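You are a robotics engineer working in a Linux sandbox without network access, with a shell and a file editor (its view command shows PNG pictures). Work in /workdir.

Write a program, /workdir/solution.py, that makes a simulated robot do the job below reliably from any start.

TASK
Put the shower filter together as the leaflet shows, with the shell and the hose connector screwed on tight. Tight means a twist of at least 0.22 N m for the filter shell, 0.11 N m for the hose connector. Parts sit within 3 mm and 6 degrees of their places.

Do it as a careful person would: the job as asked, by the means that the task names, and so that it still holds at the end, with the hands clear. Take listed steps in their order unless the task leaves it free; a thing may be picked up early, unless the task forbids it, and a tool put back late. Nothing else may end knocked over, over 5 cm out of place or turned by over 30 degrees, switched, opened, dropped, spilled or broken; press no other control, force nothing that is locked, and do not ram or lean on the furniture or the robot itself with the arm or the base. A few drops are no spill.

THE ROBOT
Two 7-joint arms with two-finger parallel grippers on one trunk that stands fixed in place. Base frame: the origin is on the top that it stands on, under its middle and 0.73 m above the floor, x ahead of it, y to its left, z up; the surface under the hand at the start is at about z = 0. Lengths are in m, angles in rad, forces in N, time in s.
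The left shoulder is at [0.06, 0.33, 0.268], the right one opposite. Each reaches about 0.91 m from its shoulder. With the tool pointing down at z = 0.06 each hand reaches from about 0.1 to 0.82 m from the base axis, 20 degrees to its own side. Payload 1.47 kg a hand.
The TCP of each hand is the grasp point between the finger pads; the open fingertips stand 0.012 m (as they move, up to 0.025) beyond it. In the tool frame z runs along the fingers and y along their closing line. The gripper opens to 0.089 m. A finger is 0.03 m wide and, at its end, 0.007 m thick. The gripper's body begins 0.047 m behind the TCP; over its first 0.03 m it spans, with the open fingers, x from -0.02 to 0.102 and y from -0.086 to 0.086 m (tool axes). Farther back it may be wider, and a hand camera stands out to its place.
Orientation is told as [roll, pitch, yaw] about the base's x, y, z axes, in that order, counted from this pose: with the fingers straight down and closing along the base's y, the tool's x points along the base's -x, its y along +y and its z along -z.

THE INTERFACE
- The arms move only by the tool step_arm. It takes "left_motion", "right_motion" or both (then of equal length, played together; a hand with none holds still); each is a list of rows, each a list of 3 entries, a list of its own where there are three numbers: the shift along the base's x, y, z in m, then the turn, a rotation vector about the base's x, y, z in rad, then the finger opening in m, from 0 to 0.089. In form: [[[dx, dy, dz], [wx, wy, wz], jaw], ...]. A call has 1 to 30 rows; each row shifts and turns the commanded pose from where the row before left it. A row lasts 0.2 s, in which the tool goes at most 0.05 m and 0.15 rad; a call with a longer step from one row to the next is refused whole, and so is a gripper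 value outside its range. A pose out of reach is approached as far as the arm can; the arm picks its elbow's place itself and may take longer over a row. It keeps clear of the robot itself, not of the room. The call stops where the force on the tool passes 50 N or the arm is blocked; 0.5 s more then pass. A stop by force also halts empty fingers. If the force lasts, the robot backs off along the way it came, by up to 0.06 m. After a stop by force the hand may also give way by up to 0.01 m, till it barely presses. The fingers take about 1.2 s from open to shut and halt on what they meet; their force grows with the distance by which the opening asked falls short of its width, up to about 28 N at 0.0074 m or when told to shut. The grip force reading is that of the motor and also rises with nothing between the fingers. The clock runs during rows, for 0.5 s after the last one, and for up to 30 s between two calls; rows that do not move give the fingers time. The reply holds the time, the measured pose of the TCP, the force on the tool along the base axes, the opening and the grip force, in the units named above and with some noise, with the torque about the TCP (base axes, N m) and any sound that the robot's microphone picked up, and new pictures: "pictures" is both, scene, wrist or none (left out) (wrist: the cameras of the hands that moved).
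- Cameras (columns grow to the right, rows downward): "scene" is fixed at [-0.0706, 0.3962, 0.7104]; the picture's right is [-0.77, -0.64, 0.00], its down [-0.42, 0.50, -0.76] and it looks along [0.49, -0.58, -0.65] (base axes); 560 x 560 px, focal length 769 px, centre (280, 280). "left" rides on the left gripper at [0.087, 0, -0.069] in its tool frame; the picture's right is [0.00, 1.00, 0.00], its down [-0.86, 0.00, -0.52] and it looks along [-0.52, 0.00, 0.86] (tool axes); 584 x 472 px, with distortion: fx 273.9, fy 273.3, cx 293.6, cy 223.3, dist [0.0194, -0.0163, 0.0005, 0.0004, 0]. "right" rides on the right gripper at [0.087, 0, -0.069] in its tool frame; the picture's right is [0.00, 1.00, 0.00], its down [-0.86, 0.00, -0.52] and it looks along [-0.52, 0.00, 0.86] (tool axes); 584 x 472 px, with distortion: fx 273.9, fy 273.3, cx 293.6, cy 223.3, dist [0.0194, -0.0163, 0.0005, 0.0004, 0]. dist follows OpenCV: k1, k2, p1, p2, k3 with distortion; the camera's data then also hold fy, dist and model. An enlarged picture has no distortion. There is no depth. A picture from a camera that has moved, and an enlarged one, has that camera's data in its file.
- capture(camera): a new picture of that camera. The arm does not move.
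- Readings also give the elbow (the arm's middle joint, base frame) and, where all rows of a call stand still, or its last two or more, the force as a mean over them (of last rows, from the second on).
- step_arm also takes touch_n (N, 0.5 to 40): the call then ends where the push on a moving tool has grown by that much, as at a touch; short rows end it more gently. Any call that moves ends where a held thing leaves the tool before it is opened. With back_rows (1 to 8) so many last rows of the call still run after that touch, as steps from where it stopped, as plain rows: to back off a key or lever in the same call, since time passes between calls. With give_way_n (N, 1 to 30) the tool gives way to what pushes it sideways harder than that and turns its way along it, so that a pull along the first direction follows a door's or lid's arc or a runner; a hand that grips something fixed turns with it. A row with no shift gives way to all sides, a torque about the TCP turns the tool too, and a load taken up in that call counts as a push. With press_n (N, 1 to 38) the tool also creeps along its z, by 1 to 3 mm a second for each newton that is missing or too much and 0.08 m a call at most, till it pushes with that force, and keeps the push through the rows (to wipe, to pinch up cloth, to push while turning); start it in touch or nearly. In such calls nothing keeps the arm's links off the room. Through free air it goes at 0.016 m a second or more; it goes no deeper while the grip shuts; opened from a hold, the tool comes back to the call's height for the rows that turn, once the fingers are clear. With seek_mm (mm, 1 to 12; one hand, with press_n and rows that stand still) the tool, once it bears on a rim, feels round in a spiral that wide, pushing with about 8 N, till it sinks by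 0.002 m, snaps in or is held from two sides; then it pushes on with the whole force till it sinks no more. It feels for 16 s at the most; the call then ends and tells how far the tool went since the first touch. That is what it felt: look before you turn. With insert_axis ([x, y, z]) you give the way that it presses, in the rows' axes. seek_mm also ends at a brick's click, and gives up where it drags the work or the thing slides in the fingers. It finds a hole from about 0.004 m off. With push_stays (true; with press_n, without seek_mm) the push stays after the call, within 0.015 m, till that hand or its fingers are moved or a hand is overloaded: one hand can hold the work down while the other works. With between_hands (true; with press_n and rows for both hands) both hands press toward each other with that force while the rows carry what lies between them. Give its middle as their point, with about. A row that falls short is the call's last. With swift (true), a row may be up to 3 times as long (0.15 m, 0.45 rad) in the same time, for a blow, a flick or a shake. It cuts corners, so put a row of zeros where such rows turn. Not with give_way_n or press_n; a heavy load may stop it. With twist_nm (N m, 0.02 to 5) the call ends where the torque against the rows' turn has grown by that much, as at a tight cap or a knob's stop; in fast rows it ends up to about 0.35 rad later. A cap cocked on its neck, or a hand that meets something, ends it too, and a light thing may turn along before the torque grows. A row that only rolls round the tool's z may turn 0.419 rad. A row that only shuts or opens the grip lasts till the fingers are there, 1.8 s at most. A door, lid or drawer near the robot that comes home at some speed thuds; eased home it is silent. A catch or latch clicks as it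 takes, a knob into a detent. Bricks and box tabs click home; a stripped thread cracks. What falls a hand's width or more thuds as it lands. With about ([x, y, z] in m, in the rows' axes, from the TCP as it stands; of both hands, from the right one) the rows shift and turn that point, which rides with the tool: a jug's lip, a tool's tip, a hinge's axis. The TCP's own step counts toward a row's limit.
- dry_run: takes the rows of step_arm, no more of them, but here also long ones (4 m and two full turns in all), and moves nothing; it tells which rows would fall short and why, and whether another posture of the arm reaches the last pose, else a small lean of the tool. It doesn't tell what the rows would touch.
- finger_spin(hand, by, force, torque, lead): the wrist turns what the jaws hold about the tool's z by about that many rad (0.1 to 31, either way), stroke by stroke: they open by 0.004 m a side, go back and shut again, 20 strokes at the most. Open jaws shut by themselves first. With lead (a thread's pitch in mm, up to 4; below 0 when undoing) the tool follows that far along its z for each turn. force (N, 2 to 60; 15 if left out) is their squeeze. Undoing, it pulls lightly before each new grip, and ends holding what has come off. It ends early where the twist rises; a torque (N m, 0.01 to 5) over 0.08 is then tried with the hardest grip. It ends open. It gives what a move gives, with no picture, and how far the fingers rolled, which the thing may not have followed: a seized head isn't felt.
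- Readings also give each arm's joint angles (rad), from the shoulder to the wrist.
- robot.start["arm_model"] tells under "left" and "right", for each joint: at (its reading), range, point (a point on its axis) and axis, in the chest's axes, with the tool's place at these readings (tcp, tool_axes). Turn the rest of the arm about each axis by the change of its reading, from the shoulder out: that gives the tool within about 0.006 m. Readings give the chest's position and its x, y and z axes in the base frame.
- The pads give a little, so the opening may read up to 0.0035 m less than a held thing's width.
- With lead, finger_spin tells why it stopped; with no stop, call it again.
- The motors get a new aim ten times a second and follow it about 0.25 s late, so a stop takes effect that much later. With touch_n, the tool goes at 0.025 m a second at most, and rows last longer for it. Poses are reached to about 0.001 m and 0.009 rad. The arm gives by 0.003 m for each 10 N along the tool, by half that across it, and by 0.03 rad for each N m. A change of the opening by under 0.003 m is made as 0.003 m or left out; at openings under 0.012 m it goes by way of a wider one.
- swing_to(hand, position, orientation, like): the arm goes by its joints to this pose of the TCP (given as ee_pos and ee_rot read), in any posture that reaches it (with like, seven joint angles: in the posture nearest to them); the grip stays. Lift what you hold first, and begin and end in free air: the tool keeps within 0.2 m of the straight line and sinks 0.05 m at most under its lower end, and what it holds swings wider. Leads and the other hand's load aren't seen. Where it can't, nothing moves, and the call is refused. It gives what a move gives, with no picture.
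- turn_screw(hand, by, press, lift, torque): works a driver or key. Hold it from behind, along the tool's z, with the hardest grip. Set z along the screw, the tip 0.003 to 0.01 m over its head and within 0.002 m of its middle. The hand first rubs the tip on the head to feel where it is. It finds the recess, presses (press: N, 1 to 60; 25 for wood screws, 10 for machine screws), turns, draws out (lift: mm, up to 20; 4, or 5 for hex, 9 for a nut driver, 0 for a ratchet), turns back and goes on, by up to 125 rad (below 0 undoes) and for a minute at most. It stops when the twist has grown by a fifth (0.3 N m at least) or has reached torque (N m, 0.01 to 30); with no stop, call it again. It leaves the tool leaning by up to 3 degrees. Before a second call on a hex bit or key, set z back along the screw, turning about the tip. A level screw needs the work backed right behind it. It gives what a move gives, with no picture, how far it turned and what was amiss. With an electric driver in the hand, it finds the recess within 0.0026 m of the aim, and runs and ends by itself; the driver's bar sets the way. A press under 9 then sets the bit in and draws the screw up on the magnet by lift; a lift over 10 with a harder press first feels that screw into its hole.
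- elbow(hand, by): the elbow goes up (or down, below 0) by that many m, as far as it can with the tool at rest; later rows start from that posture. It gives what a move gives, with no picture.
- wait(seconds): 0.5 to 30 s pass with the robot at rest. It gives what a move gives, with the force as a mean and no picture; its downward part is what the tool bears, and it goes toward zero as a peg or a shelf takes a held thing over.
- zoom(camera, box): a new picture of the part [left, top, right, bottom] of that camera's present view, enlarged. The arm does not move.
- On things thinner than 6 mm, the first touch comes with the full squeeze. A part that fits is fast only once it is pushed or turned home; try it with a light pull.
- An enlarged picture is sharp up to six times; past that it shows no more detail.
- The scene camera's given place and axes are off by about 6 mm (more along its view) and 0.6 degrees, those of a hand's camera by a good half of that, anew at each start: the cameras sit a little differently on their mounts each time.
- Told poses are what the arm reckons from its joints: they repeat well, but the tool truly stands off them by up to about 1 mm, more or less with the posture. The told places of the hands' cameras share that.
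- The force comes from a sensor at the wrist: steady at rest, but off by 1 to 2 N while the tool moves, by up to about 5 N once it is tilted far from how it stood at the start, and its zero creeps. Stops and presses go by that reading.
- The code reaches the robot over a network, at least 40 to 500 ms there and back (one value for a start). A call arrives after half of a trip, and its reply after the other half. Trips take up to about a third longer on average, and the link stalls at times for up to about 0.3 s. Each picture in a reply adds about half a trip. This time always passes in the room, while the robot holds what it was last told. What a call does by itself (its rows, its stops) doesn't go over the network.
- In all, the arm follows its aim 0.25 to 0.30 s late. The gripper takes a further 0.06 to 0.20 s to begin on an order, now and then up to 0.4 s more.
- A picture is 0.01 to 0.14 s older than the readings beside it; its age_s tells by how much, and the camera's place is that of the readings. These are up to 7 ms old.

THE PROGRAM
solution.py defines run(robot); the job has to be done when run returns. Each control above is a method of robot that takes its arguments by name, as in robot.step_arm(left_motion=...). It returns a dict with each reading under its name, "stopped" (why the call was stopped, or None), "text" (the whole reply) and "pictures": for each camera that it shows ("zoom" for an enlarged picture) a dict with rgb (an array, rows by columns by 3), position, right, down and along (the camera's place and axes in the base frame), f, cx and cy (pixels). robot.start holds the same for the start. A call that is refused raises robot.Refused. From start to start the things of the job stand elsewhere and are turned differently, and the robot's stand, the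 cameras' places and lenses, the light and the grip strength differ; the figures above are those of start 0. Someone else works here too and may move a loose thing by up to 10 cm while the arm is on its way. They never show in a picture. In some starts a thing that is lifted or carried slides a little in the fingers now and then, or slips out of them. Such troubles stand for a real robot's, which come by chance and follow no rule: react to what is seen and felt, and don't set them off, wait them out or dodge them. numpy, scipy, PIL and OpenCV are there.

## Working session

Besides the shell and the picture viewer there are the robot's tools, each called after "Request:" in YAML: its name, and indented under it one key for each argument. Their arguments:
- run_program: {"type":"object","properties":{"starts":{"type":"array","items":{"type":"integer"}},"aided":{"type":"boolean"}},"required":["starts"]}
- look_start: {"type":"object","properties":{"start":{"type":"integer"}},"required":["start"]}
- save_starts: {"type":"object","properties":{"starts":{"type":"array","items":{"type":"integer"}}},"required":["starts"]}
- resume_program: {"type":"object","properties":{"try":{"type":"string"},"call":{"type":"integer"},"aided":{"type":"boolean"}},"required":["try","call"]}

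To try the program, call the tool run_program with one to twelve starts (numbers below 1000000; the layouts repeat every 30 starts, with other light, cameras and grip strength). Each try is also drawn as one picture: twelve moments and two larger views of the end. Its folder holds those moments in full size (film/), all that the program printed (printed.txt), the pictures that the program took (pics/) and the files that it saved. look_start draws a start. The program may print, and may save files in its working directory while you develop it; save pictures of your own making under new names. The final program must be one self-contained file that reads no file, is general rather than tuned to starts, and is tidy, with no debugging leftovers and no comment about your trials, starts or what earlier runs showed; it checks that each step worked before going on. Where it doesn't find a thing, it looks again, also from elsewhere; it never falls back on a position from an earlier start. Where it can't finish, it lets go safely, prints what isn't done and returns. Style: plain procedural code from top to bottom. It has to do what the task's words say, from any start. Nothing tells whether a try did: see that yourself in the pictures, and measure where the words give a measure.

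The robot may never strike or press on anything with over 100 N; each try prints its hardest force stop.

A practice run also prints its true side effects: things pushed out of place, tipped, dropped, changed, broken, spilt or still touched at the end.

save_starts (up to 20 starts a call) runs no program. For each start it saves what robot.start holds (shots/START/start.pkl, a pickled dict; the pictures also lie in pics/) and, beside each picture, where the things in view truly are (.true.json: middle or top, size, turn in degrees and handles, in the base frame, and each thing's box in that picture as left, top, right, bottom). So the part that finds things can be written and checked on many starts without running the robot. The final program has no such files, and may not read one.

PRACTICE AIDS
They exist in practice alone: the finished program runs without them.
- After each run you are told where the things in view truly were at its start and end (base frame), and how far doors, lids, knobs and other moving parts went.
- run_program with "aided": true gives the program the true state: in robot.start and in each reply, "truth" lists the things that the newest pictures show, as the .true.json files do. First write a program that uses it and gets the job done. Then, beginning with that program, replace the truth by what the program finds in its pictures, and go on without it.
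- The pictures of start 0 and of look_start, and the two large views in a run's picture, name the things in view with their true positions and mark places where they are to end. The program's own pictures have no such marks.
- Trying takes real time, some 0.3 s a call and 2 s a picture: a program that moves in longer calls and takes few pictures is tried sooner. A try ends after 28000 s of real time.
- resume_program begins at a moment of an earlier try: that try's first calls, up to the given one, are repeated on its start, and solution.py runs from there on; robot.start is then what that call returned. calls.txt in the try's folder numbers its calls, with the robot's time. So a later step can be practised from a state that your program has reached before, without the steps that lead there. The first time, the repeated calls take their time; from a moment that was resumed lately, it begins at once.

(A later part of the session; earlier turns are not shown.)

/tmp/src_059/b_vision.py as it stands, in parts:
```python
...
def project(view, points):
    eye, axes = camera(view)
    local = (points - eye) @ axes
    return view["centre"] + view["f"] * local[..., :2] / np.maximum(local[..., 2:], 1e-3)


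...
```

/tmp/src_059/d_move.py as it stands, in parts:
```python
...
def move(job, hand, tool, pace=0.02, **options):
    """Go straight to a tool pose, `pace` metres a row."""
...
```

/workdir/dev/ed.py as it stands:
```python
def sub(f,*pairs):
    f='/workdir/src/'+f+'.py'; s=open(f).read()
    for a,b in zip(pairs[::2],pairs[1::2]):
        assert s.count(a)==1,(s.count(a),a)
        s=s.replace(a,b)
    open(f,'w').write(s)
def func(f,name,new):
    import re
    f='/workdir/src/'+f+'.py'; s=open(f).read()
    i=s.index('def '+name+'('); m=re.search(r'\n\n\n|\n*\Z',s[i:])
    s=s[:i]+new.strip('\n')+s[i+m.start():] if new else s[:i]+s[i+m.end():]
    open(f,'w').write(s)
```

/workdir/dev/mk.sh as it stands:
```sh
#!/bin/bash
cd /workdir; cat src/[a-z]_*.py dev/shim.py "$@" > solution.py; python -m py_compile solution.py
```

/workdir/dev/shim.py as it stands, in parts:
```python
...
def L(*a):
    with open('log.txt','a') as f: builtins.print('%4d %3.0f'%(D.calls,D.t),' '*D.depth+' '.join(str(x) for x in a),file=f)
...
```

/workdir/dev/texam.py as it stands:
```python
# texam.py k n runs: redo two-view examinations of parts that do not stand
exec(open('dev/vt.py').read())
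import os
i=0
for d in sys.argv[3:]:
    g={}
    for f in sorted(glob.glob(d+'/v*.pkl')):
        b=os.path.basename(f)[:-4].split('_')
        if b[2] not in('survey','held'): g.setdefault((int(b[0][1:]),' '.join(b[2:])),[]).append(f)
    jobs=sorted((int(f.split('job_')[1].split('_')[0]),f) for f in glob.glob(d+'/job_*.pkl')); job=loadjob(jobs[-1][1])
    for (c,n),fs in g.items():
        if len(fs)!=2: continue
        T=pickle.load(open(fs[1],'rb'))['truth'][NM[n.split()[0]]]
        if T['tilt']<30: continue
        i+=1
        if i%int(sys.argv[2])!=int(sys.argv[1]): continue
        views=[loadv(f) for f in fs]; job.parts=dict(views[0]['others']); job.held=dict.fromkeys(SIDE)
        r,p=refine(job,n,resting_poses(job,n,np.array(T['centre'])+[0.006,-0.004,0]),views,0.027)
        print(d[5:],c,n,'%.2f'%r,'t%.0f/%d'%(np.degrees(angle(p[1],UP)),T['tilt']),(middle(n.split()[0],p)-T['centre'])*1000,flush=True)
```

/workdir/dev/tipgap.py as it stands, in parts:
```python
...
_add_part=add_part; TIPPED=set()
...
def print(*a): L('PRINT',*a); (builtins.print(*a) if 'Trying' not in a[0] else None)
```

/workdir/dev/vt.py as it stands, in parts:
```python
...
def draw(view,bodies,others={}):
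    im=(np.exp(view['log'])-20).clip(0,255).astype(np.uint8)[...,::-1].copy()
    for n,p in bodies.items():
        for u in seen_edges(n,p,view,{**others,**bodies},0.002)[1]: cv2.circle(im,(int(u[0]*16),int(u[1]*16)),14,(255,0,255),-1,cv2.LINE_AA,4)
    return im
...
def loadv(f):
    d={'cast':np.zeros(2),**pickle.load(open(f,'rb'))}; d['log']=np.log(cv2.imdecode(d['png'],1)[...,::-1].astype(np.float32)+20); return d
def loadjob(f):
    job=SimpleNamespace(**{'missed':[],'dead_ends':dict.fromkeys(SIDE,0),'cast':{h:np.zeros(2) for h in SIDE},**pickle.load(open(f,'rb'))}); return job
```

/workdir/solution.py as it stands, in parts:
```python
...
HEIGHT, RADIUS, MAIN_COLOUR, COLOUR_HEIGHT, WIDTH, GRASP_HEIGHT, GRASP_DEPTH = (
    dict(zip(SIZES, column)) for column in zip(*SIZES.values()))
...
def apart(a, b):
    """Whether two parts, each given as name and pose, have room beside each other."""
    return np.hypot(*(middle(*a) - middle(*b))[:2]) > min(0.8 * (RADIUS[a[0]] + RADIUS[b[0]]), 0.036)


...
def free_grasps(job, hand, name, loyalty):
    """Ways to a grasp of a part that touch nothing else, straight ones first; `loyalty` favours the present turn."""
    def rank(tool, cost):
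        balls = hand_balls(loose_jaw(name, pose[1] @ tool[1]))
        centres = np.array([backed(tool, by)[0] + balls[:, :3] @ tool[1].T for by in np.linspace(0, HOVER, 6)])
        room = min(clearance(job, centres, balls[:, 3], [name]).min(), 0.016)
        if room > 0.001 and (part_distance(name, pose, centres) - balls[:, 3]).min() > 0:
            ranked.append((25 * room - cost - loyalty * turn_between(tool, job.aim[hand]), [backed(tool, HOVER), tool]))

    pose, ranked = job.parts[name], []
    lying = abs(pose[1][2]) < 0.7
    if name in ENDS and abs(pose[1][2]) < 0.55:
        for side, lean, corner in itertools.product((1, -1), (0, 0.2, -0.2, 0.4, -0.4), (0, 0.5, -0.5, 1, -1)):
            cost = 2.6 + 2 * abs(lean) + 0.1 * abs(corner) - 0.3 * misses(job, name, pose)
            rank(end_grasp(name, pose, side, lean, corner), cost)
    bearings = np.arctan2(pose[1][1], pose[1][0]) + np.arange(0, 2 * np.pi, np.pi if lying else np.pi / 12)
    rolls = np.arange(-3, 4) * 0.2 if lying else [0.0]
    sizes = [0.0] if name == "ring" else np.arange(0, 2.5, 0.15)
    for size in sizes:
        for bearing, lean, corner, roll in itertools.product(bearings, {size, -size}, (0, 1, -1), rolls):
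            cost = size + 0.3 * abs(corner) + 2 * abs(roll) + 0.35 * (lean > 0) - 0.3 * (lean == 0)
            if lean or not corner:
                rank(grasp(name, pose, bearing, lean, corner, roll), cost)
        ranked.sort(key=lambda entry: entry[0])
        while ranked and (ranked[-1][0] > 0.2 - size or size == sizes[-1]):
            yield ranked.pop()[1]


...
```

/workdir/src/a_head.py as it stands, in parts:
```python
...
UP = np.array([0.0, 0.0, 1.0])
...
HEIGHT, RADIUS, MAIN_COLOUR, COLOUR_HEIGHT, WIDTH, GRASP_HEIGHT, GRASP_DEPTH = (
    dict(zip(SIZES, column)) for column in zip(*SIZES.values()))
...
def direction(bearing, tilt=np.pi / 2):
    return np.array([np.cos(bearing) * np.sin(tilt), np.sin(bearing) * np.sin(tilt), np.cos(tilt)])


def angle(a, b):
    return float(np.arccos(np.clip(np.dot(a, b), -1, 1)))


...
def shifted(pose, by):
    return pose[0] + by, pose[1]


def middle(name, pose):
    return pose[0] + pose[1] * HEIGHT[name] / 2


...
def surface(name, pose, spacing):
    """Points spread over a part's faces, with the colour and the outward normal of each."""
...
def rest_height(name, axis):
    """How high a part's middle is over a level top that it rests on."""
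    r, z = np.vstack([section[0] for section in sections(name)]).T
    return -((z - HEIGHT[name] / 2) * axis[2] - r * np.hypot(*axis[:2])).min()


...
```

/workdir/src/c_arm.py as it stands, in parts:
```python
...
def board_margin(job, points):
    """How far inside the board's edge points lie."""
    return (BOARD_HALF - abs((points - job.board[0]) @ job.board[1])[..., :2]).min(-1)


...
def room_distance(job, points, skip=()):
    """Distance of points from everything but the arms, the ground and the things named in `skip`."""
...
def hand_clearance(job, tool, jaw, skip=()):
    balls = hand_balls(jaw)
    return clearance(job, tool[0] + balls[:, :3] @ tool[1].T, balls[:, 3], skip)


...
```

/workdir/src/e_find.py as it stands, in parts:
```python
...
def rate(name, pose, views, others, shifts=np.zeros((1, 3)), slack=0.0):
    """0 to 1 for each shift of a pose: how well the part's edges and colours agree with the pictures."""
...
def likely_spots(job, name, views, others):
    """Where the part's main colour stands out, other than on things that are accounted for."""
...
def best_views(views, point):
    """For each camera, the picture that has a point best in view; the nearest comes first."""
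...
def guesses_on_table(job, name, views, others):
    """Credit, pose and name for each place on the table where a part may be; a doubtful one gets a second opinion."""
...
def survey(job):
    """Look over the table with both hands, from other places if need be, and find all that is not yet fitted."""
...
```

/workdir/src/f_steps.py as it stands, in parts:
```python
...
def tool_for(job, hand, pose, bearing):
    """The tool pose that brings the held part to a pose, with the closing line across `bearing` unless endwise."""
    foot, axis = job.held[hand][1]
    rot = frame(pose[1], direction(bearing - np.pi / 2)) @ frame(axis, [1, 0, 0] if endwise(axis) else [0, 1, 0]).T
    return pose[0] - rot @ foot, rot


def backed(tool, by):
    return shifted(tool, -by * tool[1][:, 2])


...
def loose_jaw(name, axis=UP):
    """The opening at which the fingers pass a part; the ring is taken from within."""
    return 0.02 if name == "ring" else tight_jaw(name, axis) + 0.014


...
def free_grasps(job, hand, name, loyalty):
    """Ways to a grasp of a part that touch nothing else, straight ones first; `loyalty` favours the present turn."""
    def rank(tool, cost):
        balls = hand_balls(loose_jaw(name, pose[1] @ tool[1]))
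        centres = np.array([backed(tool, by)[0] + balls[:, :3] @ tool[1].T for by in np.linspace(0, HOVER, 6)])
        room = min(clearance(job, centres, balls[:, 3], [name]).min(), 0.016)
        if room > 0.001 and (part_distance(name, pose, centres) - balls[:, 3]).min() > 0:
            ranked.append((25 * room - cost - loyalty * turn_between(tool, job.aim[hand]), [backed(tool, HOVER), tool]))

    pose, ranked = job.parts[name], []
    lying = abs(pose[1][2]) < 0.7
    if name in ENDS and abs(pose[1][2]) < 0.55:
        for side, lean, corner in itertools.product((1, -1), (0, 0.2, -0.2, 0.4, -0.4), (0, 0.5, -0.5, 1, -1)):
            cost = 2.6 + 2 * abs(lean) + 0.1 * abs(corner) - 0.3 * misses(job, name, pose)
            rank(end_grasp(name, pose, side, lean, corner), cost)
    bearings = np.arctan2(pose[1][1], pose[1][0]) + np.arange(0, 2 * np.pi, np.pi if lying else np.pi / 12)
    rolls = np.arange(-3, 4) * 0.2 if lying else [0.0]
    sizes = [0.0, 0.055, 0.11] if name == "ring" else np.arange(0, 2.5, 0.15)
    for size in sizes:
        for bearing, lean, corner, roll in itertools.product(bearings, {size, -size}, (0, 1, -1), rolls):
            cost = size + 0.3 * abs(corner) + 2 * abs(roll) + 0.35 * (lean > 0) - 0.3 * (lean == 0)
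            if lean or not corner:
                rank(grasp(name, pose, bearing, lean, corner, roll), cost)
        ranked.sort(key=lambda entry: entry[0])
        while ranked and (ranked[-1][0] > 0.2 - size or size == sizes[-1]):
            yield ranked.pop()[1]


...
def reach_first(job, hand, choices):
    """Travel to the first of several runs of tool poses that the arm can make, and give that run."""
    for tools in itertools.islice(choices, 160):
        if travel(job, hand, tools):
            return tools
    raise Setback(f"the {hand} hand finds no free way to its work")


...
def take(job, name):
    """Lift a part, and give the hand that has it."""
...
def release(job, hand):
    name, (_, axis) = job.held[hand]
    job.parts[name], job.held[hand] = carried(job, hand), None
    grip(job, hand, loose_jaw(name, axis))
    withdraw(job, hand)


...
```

```bash
cd /workdir && python - <<'E'
exec(open('/workdir/dev/ed.py').read())
sub('f_steps','sizes = [0.0, 0.055, 0.11] if name == "ring" else','sizes = [0.0] if name == "ring" else')
E
for s in 1 4 9 14 20 25; do grep -A1 -E "touch=4 .* w(2[12]|4[89]|7[01]|69)\.[0-9] g" runs/062_start$s/log.txt | grep -E " g2" | cut -c1-170 | sed "s/^/$s /"; done; python dev/texam.py 0 1 runs/062_start25 | grep -E "strainer|ring" | head
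```

```text
1  221 494   .step_ r  [432.5 129.3 47.3] [0.00 0.00 -0.03] F[0.0 -0.1 0.0] M[0.02 -0.03 0.01] w58.4 g26 cart[432 129 22] y-1 t90 cup[223 36 38] y-19 t0
4   96 240   .step_ r  [478.7 31.4 58.9] [-0.00 -0.00 0.23] F[2.2 -0.9 0.4] M[-0.04 -0.10 0.00] w22.8 g25 stra[477 108 33] y-122 t32 cup[475 50 36] y-157 t23
4  207 496   .step_ r  [471.4 130.4 48.0] [0.00 -0.00 0.02] F[0.2 0.2 0.2] M[-0.02 0.03 0.00] w58.0 g25 cart[481 131 22] y1 t90 cup[256 -14 38] y-163 t0
9  106 262   .step_ r  [426.6 -8.3 59.2] [0.00 -0.00 -0.08] F[0.3 0.3 0.4] M[0.03 0.03 -0.01] w52.0 g27 stra[427 -122 29] y-110 t12 cup[426 -16 30] y11 t68
9  142 340   .step_ l  [426.3 -10.9 59.1] [0.00 -0.00 -0.08] F[-0.1 0.9 0.7] M[-0.07 -0.01 0.01] w52.0 g27 stra[427 -122 29] y-110 t12 cup[426 -18 30] y10 t68
9  166 401   .step_ r  [426.3 -13.2 59.2] [0.00 0.00 -0.09] F[0.4 0.0 0.4] M[0.08 0.05 -0.01] w52.4 g27 stra[427 -122 29] y-110 t12 cup[426 -21 30] y9 t69
25  242 560   .step_ r  [414.7 -160.0 47.1] [-0.00 0.00 0.06] F[-0.2 -0.1 0.4] M[-0.01 -0.04 0.01] w58.1 g28 cart[424 -160 22] y3 t90 cup[218 -40 38] y83 t0
062_start25 94 strainer 0.49 t44/44 [ 2.26  0.48 -1.74]
062_start25 116 strainer 0.55 t44/44 [ 1.56  0.83 -1.89]
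062_start25 151 strainer 0.70 t30/31 [-0.4  -0.34  0.28]
```

```bash
cd /workdir && cat > /tmp/tipend.py <<'E'
# practice state: strainer and cup are first laid on their side and have to be taken by their ends
def tip(job,name):
    rng=np.random.default_rng(int(abs(job.board[0][0])*1e6)+len(name)); hand=take(job,name)
    at,R=job.leaflet
    def ways():
        for i in range(3000):
            spot=at+R[:,1]*rng.uniform(-0.17,0.15); w=-board_margin(job,spot); spot=spot-R[:,0]*(w*0.45)
            b=rng.choice([-1,1])*np.pi/2+rng.normal()*0.2+np.arctan2(R[1,0],R[0,0]); axis=direction(b,rng.choice([-1,1])*(1.52 if name=='strainer' else 1.2))
            pose=spot+UP*(rest_height(name,axis)+0.01+i*0.00003)-axis*HEIGHT[name]/2,axis; tool=tool_for(job,hand,pose,b)
            if room_distance(job,surface(name,pose,0.01)[0]).min()>0.003 and hand_clearance(job,tool,loose_jaw(name))>0.002 and backed(tool,0.25)[0][2]>0.085: yield [shifted(tool,UP*0.05),tool]
    _,tool=reach_first(job,hand,ways()); move(job,hand,tool,0.005,touch_n=3); release(job,hand)
    L('STATE tipped',name); survey(job)
ORDER_=['strainer','cup']; _add_part=add_part
def add_part(job,name):
    if job.stage: return
    while ORDER_: tip(job,ORDER_.pop())
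    _add_part(job,name)
E
dev/mk.sh /tmp/tipend.py
```

```text
(no output)
```

Request:
run_program:
  starts: [1,4,9,25]
  aided: true

```text
start 1: the program ran to its end; ended at 452 s after 205 calls; force stops 0; side effects: none; picture: runs/063_start1/film.png
truly, at the start (base frame, m): filter cup middle [0.286, -0.003, 0.038], turned 12.0 degrees; strainer middle [0.137, 0.036, 0.035], turned -12.0 degrees; pleated cartridge middle [0.322, 0.176, 0.039], turned -94.0 degrees; sealing ring middle [0.203, -0.106, 0.02], turned -94.0 degrees; filter shell middle [0.362, -0.111, 0.045], turned 50.0 degrees; hose connector middle [0.357, 0.102, 0.028], turned 127.0 degrees; shower filter leaflet middle [0.551, 0.086, 0.133], turned -91.0 degrees; teal work board middle [0.267, 0.015, 0.009], turned -94.0 degrees; face cloth middle [0.412, 0.543, 0.018], its own corners [[0.47, 0.545, 0.003], [0.446, 0.441, 0.018], [0.392, 0.421, 0.029], [0.469, 0.659, 0.003]], 29% lying open
truly, at the end (base frame, m): filter cup middle [0.222, 0.017, 0.038], turned 133.0 degrees; strainer middle [0.223, 0.017, 0.059], turned -108.0 degrees; pleated cartridge middle [0.322, 0.177, 0.039], turned -94.0 degrees; sealing ring middle [0.203, -0.106, 0.02], turned -94.0 degrees; filter shell middle [0.362, -0.111, 0.045], turned 50.0 degrees; hose connector middle [0.357, 0.102, 0.028], turned 127.0 degrees; face cloth middle [0.412, 0.543, 0.018], its own corners [[0.47, 0.545, 0.003], [0.446, 0.441, 0.018], [0.392, 0.421, 0.029], [0.469, 0.659, 0.003]], 29% lying open
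Trying again: the right arm was stopped on its way (stopped (right hand): the held thing left the tool; the commanded pose is now the measured one).
Trying again: the right arm was stopped on its way (stopped (right hand): the held thing left the tool; the commanded pose is now the measured one).
Not fitted: cartridge, ring, shell, connector

start 4: the program ran to its end; ended at 1001 s after 344 calls; force stops 0; side effects: none; picture: runs/063_start4/film.png
truly, at the start (base frame, m): filter cup middle [0.322, 0.019, 0.038], turned 75.0 degrees; strainer middle [0.278, 0.204, 0.035], turned 157.0 degrees; pleated cartridge middle [0.412, -0.081, 0.039], turned 155.0 degrees; sealing ring middle [0.263, -0.14, 0.02], turned -90.0 degrees; filter shell middle [0.418, -0.159, 0.045], turned 170.0 degrees; hose connector middle [0.452, -0.019, 0.028], turned -162.0 degrees; shower filter leaflet middle [0.593, 0.001, 0.133], turned -89.0 degrees; teal work board middle [0.318, -0.014, 0.009], turned -90.0 degrees
truly, at the end (base frame, m): filter cup middle [0.259, 0.001, 0.038], turned -15.0 degrees; strainer middle [0.259, 0.001, 0.059], turned 11.0 degrees; pleated cartridge middle [0.412, -0.081, 0.039], turned 155.0 degrees; sealing ring middle [0.263, -0.14, 0.02], turned -90.0 degrees; filter shell middle [0.418, -0.159, 0.045], turned 170.0 degrees; hose connector middle [0.449, -0.022, 0.028], turned -163.0 degrees; face cloth middle [0.462, 0.543, 0.018], its own corners [[0.52, 0.545, 0.003], [0.496, 0.441, 0.018], [0.442, 0.421, 0.029], [0.519, 0.659, 0.003]], 29% lying open
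Trying again: the strainer is not to be seen.
Trying again: the strainer is not to be seen.
Trying again: the strainer is not to be seen.
Trying again: the strainer is not to be seen.
Not fitted: cartridge, ring, shell, connector

start 9: the program ran to its end; ended at 259 s after 112 calls; force stops 0; side effects: none; picture: runs/063_start9/film.png
truly, at the start (base frame, m): filter cup middle [0.239, -0.026, 0.038], turned -53.0 degrees; strainer middle [0.166, 0.149, 0.035], turned 130.0 degrees; pleated cartridge middle [0.385, 0.083, 0.039], turned 104.0 degrees; sealing ring middle [0.207, -0.13, 0.02], turned -87.0 degrees; filter shell middle [0.31, -0.135, 0.045], turned 100.0 degrees; hose connector middle [0.382, -0.015, 0.028], turned 51.0 degrees; shower filter leaflet middle [0.544, 0.013, 0.133], turned -91.0 degrees; teal work board middle [0.255, -0.002, 0.009], turned -87.0 degrees
truly, at the end (base frame, m): filter cup middle [0.284, 0.002, 0.038], turned -50.0 degrees; strainer middle [0.285, 0.002, 0.059], turned -85.0 degrees; pleated cartridge middle [0.385, 0.083, 0.039], turned 104.0 degrees; sealing ring middle [0.207, -0.13, 0.02], turned -87.0 degrees; filter shell middle [0.31, -0.135, 0.045], turned 100.0 degrees; hose connector middle [0.382, -0.015, 0.028], turned 51.0 degrees; face cloth middle [0.412, 0.543, 0.018], its own corners [[0.469, 0.545, 0.003], [0.446, 0.442, 0.018], [0.392, 0.421, 0.029], [0.469, 0.66, 0.003]], 29% lying open
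Trying again: the fingers met something on their way to the cup.
Not fitted: cartridge, ring, shell, connector

start 25: the program ran to its end; ended at 427 s after 189 calls; force stops 0; side effects: none; picture: runs/063_start25/film.png
truly, at the start (base frame, m): filter cup middle [0.252, -0.088, 0.038], turned -179.0 degrees; strainer middle [0.181, -0.006, 0.035], turned 65.0 degrees; pleated cartridge middle [0.387, 0.118, 0.039], turned -146.0 degrees; sealing ring middle [0.209, -0.166, 0.02], turned -92.0 degrees; filter shell middle [0.333, -0.255, 0.045], turned 35.0 degrees; hose connector middle [0.376, -0.049, 0.028], turned 127.0 degrees; shower filter leaflet middle [0.54, -0.002, 0.133], turned -90.0 degrees; teal work board middle [0.269, -0.043, 0.009], turned -92.0 degrees
truly, at the end (base frame, m): filter cup middle [0.221, -0.052, 0.038], turned -81.0 degrees; strainer middle [0.221, -0.052, 0.059], turned -19.0 degrees; pleated cartridge middle [0.387, 0.118, 0.039], turned -146.0 degrees; sealing ring middle [0.209, -0.166, 0.02], turned -92.0 degrees; filter shell middle [0.333, -0.255, 0.045], turned 35.0 degrees; hose connector middle [0.376, -0.049, 0.028], turned 127.0 degrees; face cloth middle [0.412, 0.493, 0.018], its own corners [[0.47, 0.495, 0.003], [0.446, 0.391, 0.018], [0.392, 0.371, 0.029], [0.469, 0.609, 0.003]], 29% lying open
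Not fitted: cartridge, ring, shell, connector
```

```bash
cd /workdir && for s in 1 4 9 25; do grep -A2 -E "touch=4 .* w(2[12]|4[89]|7[01]|6[789])\.[0-9] g" runs/063_start$s/log.txt | grep -E " g2" | cut -c1-170 | sed "s/^/$s /"; done; grep -E "STATE|FOUND strainer|SEE strainer|PRINT|touch=[34] " runs/063_start4/log.txt | cut -c1-170 | head -40
```

```text
4  249 809   .step_ r  [469.3 80.6 53.8] [0.00 0.00 -0.20] F[2.3 0.8 0.7] M[-0.03 -0.08 0.03] w52.4 g25 stra[470 -34 19] y-35 t100 cup[476 72 31] y-23 t71
4  250 811   .step_ r  [468.9 81.0 103.1] [0.00 0.00 -0.20] F[0.0 -0.2 -1.3] M[0.05 0.00 0.00] w52.4 g25 stra[470 -34 19] y-35 t100 cup[475 73 80] y-23 t70
4  269 850   .step_ r  [485.1 -22.2 55.9] [0.00 0.00 -0.59] F[0.2 -0.1 0.9] M[0.05 0.02 0.01] w8.0 g26 stra[469 -36 23] y-34 t90 cup[259 1 38] y-16 t0
4  270 852   .step_ r  [484.9 -22.2 105.9] [0.00 0.00 -0.59] F[0.0 0.3 0.5] M[-0.03 0.00 0.00] w8.0 g26 stra[468 -36 73] y-34 t90 cup[259 1 38] y-16 t0
25   83 216   .step_ r  [418.6 -130.6 53.8] [0.00 -0.00 0.08] F[0.1 0.1 -0.1] M[-0.06 -0.01 -0.02] w52.4 g27 stra[433 1 15] y-135 t112 cup[426 -122 30] y-60 t69
25   84 218   .step_ r  [418.2 -129.7 103.0] [0.00 0.00 0.08] F[0.2 0.0 -1.5] M[-0.01 0.05 -0.01] w52.4 g27 stra[433 1 15] y-135 t112 cup[426 -122 79] y-60 t69
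25  111 270   .step_ r  [421.0 -8.2 58.7] [0.00 -0.00 -0.32] F[-0.8 -0.2 3.9] M[-0.11 -0.02 -0.03] w7.9 g28 stra[437 9 23] y157 t89 cup[220 -52 38] y-81 t0
25  112 272   .step_ r  [420.4 -8.7 106.2] [0.00 0.00 -0.32] F[-0.1 0.3 -0.7] M[-0.05 0.00 -0.01] w7.9 g28 stra[436 9 70] y157 t89 cup[220 -52 38] y-81 t0
  12  15  FOUND strainer [280.3 201.8 10.1] tilt 1.3 err[1.8 -2.0 0.1] t0
  31  73  .step_ r touch=4 [322.5 18.2 53.4] [-0.00 0.00 -0.27] F[0.0 -0.2 -0.1] M[0.02 0.00 0.01] w72.8 g0 stra[278 204 35] y157 t0 cup[322 19 38] y75 t0
  36  86 .step_ r touch=3 [471.9 68.2 73.6] [0.01 1.21 -1.90] F[0.2 -1.0 -0.4] M[-0.08 0.05 0.07] w58.7 g26 stra[278 204 35] y157 t0 cup[477 82 69] y-19 t69
  38  89 STATE tipped cup
  47 101  FOUND strainer [280.6 201.9 10.1] tilt 1.4 err[2.0 -2.0 0.1] t0
  50 134   SEE strainer 0.69 1 [280.1 205.4 10.0] tilt 0.0 err[2.1 1.4 -0.0] t0
  52 137   SEE strainer 0.69 1 [279.8 203.7 10.0] tilt 0.0 err[1.8 -0.3 -0.0] t0
  54 140   SEE strainer 0.68 1 [277.8 202.8 10.0] tilt 0.0 err[-0.2 -1.2 -0.0] t0
  56 142   SEE strainer 0.68 1 [276.8 203.5 10.0] tilt 0.0 err[-1.2 -0.5 -0.0] t0
  58 145   SEE strainer 0.66 1 [276.0 205.5 10.0] tilt 0.0 err[-2.0 1.5 -0.0] t0
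  60 148   SEE strainer 0.70 1 [276.6 205.5 10.0] tilt 0.0 err[-1.4 1.5 -0.0] t0
  63 153   SEE strainer 0.67 1 [278.1 204.2 10.0] tilt 0.0 err[0.1 0.2 -0.0] t0
  65 159  .step_ l touch=4 [278.3 204.2 69.5] [0.00 -0.00 0.26] F[-0.3 -0.3 -0.1] M[0.05 -0.06 0.00] w25.6 g0 stra[278 204 35] y157 t0 cup[477 76 30] y-18 t69
  71 173 .step_ l touch=3 [471.7 37.8 82.3] [0.02 1.52 1.75] F[0.2 -0.3 -0.3] M[-0.02 0.01 -0.02] w12.0 g26 stra[477 4 81] y-167 t87 cup[477 76 30] y-18 t69
  73 176 STATE tipped strainer
 105 282 PRINT Trying again: the strainer is not to be seen.
 141 423 PRINT Trying again: the strainer is not to be seen.
 177 561 PRINT Trying again: the strainer is not to be seen.
 213 696 PRINT Trying again: the strainer is not to be seen.
 225 738  FOUND strainer [483.9 -19.4 24.0] tilt 110.6 err[0.7 -5.3 -3.8] t100
 245 795   SEE strainer 0.00 1 [481.8 -17.4 24.1] tilt 110.8 err[-0.9 -3.6 -3.8] t100
 248 806   .step_ r touch=4 [469.3 80.8 53.4] [0.00 0.00 -0.20] F[-0.2 0.4 0.3] M[-0.04 -0.05 0.01] w67.6 g0 stra[471 -34 19] y-35 t100 cup[477 76 30] y-18 t69
 261 835    SEE strainer 0.36 1 [482.0 -16.8 23.9] tilt 110.5 err[0.5 -3.2 -3.8] t100
 264 839    SEE strainer 0.47 2 [485.1 -13.9 22.2] tilt 100.8 err[1.3 -0.2 -1.5] t100
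 268 848   .step_ r touch=4 [485.2 -22.1 56.0] [-0.00 0.00 -0.59] F[-0.1 0.0 0.7] M[0.01 -0.01 0.01] w21.7 g0 stra[470 -34 19] y-35 t100 cup[259 1 38] y-16 t0
 278 867   SEE strainer 0.64 1 [358.0 101.2 34.3] tilt 112.7 err[-0.2 -0.9 0.7] t112
 281 872   SEE strainer 0.70 2 [358.4 101.3 33.9] tilt 112.5 err[0.1 -0.8 0.3] t112
 286 879    SEE strainer 0.61 1 [357.8 101.3 33.9] tilt 112.0 err[-0.7 -0.9 0.6] t112
 289 884    SEE strainer 0.62 2 [357.9 101.3 33.8] tilt 112.0 err[-0.6 -0.9 0.5] t112
 291 890   .step_ r touch=4 [358.7 54.9 39.0] [0.01 0.90 -1.55] F[-0.2 -0.7 0.9] M[-0.04 -0.01 -0.02] w26.0 g0 stra[359 79 24] y-3 t112 cup[259 1 38] y-16 t0
 299 908   SEE strainer 0.62 1 [360.8 69.5 10.0] tilt 0.0 err[-0.2 -2.5 0.0] t0
 302 912    SEE strainer 0.71 1 [361.2 71.0 10.0] tilt 0.0 err[0.2 -1.0 -0.0] t0
 305 918   .step_ r touch=4 [361.3 70.8 68.6] [0.00 -0.00 -1.57] F[-0.2 0.2 0.9] M[-0.01 -0.04 0.01] w25.6 g0 stra[361 72 35] y11 t0 cup[259 1 38] y-16 t0
 321 942    SEE strainer 0.58 1 [258.1 0.7 34.0] tilt 0.2 err[-0.0 -0.3 -0.0] t0
 324 947    SEE strainer 0.60 2 [258.0 0.6 33.6] tilt 0.0 err[0.0 -0.4 -0.4] t0
 327 953    .step_ r touch=3 [258.1 -0.0 113.4] [0.01 0.00 -1.57] F[-0.4 -0.3 0.9] M[0.06 -0.07 0.01] w0.0 g21 stra[258 1 59] y11 t0 cup[259 1 38] y-15 t0
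 328 956    .step_ r touch=4 [258.3 0.1 107.9] [0.01 0.00 -1.57] F[-0.1 0.1 0.8] M[0.00 -0.04 0.01] w0.0 g21 stra[258 1 59] y11 t0 cup[259 1 38] y-15 t0 stopped in row 9 
 344 1001 PRINT Not fitted: cartridge, ring, shell, connector
```

```bash
cd /workdir && cat > /tmp/t.py <<'E'
exec(open('dev/vt.py').read())
import os
d='runs/063_start4'
groups={}
for f in sorted(glob.glob(d+'/v*survey.pkl'),key=lambda f:int(f.split('_')[-2])): groups.setdefault(int(os.path.basename(f)[1:5]),[]).append(f)
jobs=sorted((int(f.split('job_')[1].split('_')[0]),f) for f in glob.glob(d+'/job_*.pkl'))
job=loadjob([f for n,f in jobs if n>=105][0]); ims=[]
for c,fs in list(groups.items())[1:6]:
    views=[loadv(f) for f in fs]; M={}
    for v in views: v['mount']=M.setdefault(v['tool'][0][1]>0,v['mount'])
    others={n:p for n,p in job.parts.items() if n in('cup','cartridge','shell')}
    sp=likely_spots(job,'strainer',views,others); print(c,(sp[:,:2]*1000).round().tolist())
    for w,p,n in guesses_on_table(job,'strainer',views,others): print('   %.2f'%w,middle(n,p)*1000,np.degrees(angle(p[1],UP)).round(),[rate(n,p,[v],others)[0].round(2) for v in best_views(views,p[0])])
    P=np.array([0.47,-0.034,0.019])
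    for v in best_views(views,P):
        ims.append(cv2.resize(cv2.getRectSubPix(draw(v,{}),(100,100),tuple(project(v,P))),(250,250),interpolation=cv2.INTER_CUBIC))
while len(ims)%5: ims.append(ims[0]*0)
cv2.imwrite('/tmp/s4.png',np.vstack([np.hstack(ims[i:i+5]) for i in range(0,len(ims),5)]))
E
python /tmp/t.py
```

```text
47 [[279.0, 201.0], [435.0, -231.0], [219.0, -234.0], [432.0, 183.0], [219.0, -75.0], [213.0, 102.0]]
   0.91 [279.98 202.02  35.14] 1.0 [np.float64(0.7), np.float64(0.37)]
   0.00 [ 435.42 -230.82   35.  ] 0.0 [np.float64(0.0), np.float64(0.01)]
   0.00 [ 220.75 -233.81   35.  ] 0.0 [np.float64(0.0), np.float64(0.0)]
   0.00 [432.4  183.11  35.  ] 0.0 [np.float64(0.0), np.float64(0.0)]
   0.00 [220.75 -75.79  35.  ] 0.0 [np.float64(0.0), np.float64(0.0)]
   0.00 [214.77 102.62  35.  ] 0.0 [np.float64(0.0), np.float64(0.0)]
81 [[474.0, -24.0], [435.0, -231.0], [429.0, 186.0], [219.0, -234.0], [213.0, 114.0], [267.0, 198.0]]
   0.52 [471.57 -31.06  16.25] 108.0 [np.float64(0.52), np.float64(0.41)]
   0.57 [470.06 -33.63  18.63] 102.0 [np.float64(0.55), np.float64(0.56)]
   0.00 [ 443.19 -241.58   34.51] 163.0 [np.float64(0.02)]
   0.00 [429.42 186.09  35.  ] 0.0 [np.float64(0.0), np.float64(0.0)]
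   0.00 [ 220.76 -233.81   35.  ] 0.0 [np.float64(0.0), np.float64(0.0)]
   0.00 [214.76 114.54  35.  ] 0.0 [np.float64(0.0), np.float64(0.0)]
   0.00 [268.42 198.02  35.  ] 0.0 [np.float64(0.0), np.float64(0.0)]
89 [[471.0, -24.0], [216.0, -234.0], [429.0, 183.0], [432.0, -231.0], [213.0, 117.0], [213.0, 153.0]]
   0.52 [471.95 -31.68  16.41] 108.0 [np.float64(0.51), np.float64(0.38)]
   0.39 [471.45 -37.09  15.56] 110.0 [np.float64(0.23), np.float64(0.39)]
   0.00 [ 217.44 -233.88   35.  ] 0.0 [np.float64(0.0)]
   0.00 [428.9 183.2  35. ] 0.0 [np.float64(0.0), np.float64(0.0)]
   0.00 [ 431.92 -230.9    35.  ] 0.0 [np.float64(0.0), np.float64(0.0)]
   0.00 [214.43 117.67  35.  ] 0.0 [np.float64(0.0), np.float64(0.0)]
   0.00 [214.43 153.41  35.  ] 0.0 [np.float64(0.0)]
97 [[474.0, -24.0], [435.0, -237.0], [306.0, -240.0], [309.0, -81.0], [333.0, 204.0], [327.0, -162.0]]
   0.50 [468.7  -29.99  17.33] 105.0 [np.float64(0.5), np.float64(0.31)]
   0.54 [479.7  -16.26  22.15] 140.0 [np.float64(0.08), np.float64(0.55)]
   0.00 [ 432.57 -221.15   43.55] 45.0 [np.float64(0.03)]
   0.00 [ 308.44 -241.29   35.  ] 0.0 [np.float64(0.0)]
   0.00 [311.42 -83.4   35.  ] 0.0 [np.float64(0.0), np.float64(0.0)]
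   0.00 [335.22 205.54  35.  ] 0.0 [np.float64(0.0)]
   0.00 [ 302.75 -162.32   43.37] 49.0 [np.float64(0.03)]
105 [[465.0, -36.0], [426.0, -228.0], [210.0, -234.0], [216.0, 165.0], [423.0, 180.0], [261.0, 198.0]]
   0.39 [475.4  -30.36  14.72] 112.0 [np.float64(0.39), np.float64(0.17)]
   0.34 [470.31 -36.41  15.11] 111.0 [np.float64(0.22), np.float64(0.34)]
   0.00 [ 429.98 -214.21   25.2 ] 114.0 [np.float64(0.03)]
   0.00 [ 204.78 -239.05   34.5 ] 163.0 [np.float64(0.03)]
   0.00 [216.27 165.06  35.  ] 0.0 [np.float64(0.0)]
   0.00 [430.23 173.97  25.19] 114.0 [np.float64(0.02)]
   0.00 [260.98 197.85  35.  ] 0.0 [np.float64(0.0)]
```

View /tmp/s4.png

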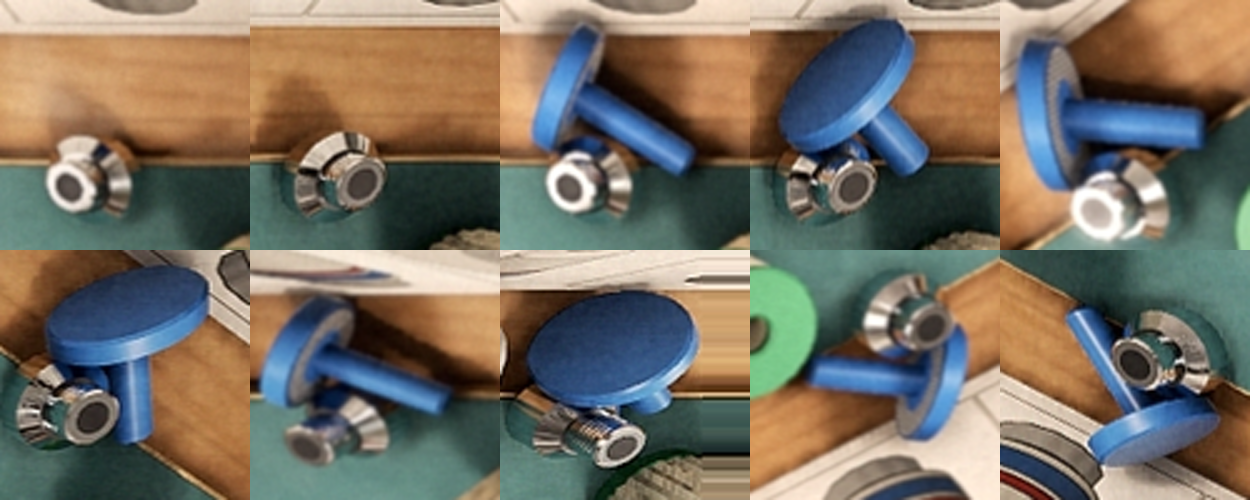

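```bash
cd /workdir && python - <<'E'
exec(open('/workdir/dev/ed.py').read())
func('e_find','apart','''def apart(a, b):
    """Whether two parts, each given as name and pose, have room beside each other; a lying strainer needs little."""
    radii = [0.007 if name == "strainer" and abs(pose[1][2]) < 0.7 else RADIUS[name] for name, pose in (a, b)]
    return np.hypot(*(middle(*a) - middle(*b))[:2]) > min(0.8 * sum(radii), 0.036)
''')
E
(N=5 timeout 560 python dev/tsurvey.py runs/063_start4 runs/063_start25 > /tmp/g1.txt & N=1 timeout 560 python dev/tsurvey.py runs/058_start* runs/062_start*  > /tmp/g2.txt; wait); cut -c1-170 /tmp/g1.txt /tmp/g2.txt; cat src/[a-z]_*.py > solution.py; python -m py_compile solution.py; awk 'length>120{print FNR}' solution.py; cp solution.py dev/solution_064.py; md5sum solution.py
```

```text
063_start4 12 stage 0 [ 0.09 -0.05] [ 0.08 -0.05] 23s 
063_start4 47 stage 0 [ 0.08 -0.05] [ 0.09 -0.05] 26s 
063_start4 81 stage 0 [ 0.09 -0.05] [ 0.09 -0.05] 24s 
063_start4 89 stage 0 [ 0.08 -0.05] [ 0.09 -0.05] 27s 
063_start4 97 stage 0 [ 0.09 -0.05] [ 0.08 -0.05] 21s ring MISSING
063_start25 12 stage 0 [-0.02  0.04] [-0.02  0.04] 22s cup r1.00 e10 t1/0
063_start25 48 stage 0 [-0.02  0.04] [-0.01  0.04] 23s cup r0.69 e10 t70/68
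063_start25 71 stage 0 [-0.02  0.04] [-0.01  0.04] 22s cup r0.69 e11 t70/69
063_start25 183 stage 1 [-0.02  0.03] [-0.02  0.04] 20s 
058_start226 12 stage 0 [-0.03  0.03] [0.01 0.01] 25s 
058_start227 12 stage 0 [-0.04 -0.01] [ 0.01 -0.05] 24s 
058_start228 12 stage 0 [-0.03  0.01] [-0.01  0.  ] 21s 
058_start229 12 stage 0 [-0.02  0.01] [-0.01 -0.01] 23s 
058_start230 12 stage 0 [-0.08  0.07] [-0.08  0.06] 23s 
058_start231 12 stage 0 [ 0.03 -0.04] [ 0.03 -0.05] 23s 
058_start232 12 stage 0 [-0.08  0.01] [ 0.   -0.03] 23s 
058_start233 12 stage 0 [-0.    0.04] [-0.04  0.05] 22s 
062_start1 12 stage 0 [ 0.07 -0.06] [ 0.09 -0.08] 24s 
062_start14 12 stage 0 [ 0.06 -0.03] [0.01 0.05] 23s 
062_start20 12 stage 0 [ 0.02 -0.04] [-0.   -0.02] 21s ring r0.96 e10 t2/0
062_start25 12 stage 0 [-0.02  0.04] [-0.02  0.04] 23s cup r1.01 e10 t1/0
062_start4 12 stage 0 [ 0.09 -0.05] [ 0.08 -0.05] 25s 
062_start9 12 stage 0 [0.01 0.02] [0.04 0.  ] 22s 
65ef30ffdf0dbefd392c52a30d9f949c  solution.py
```

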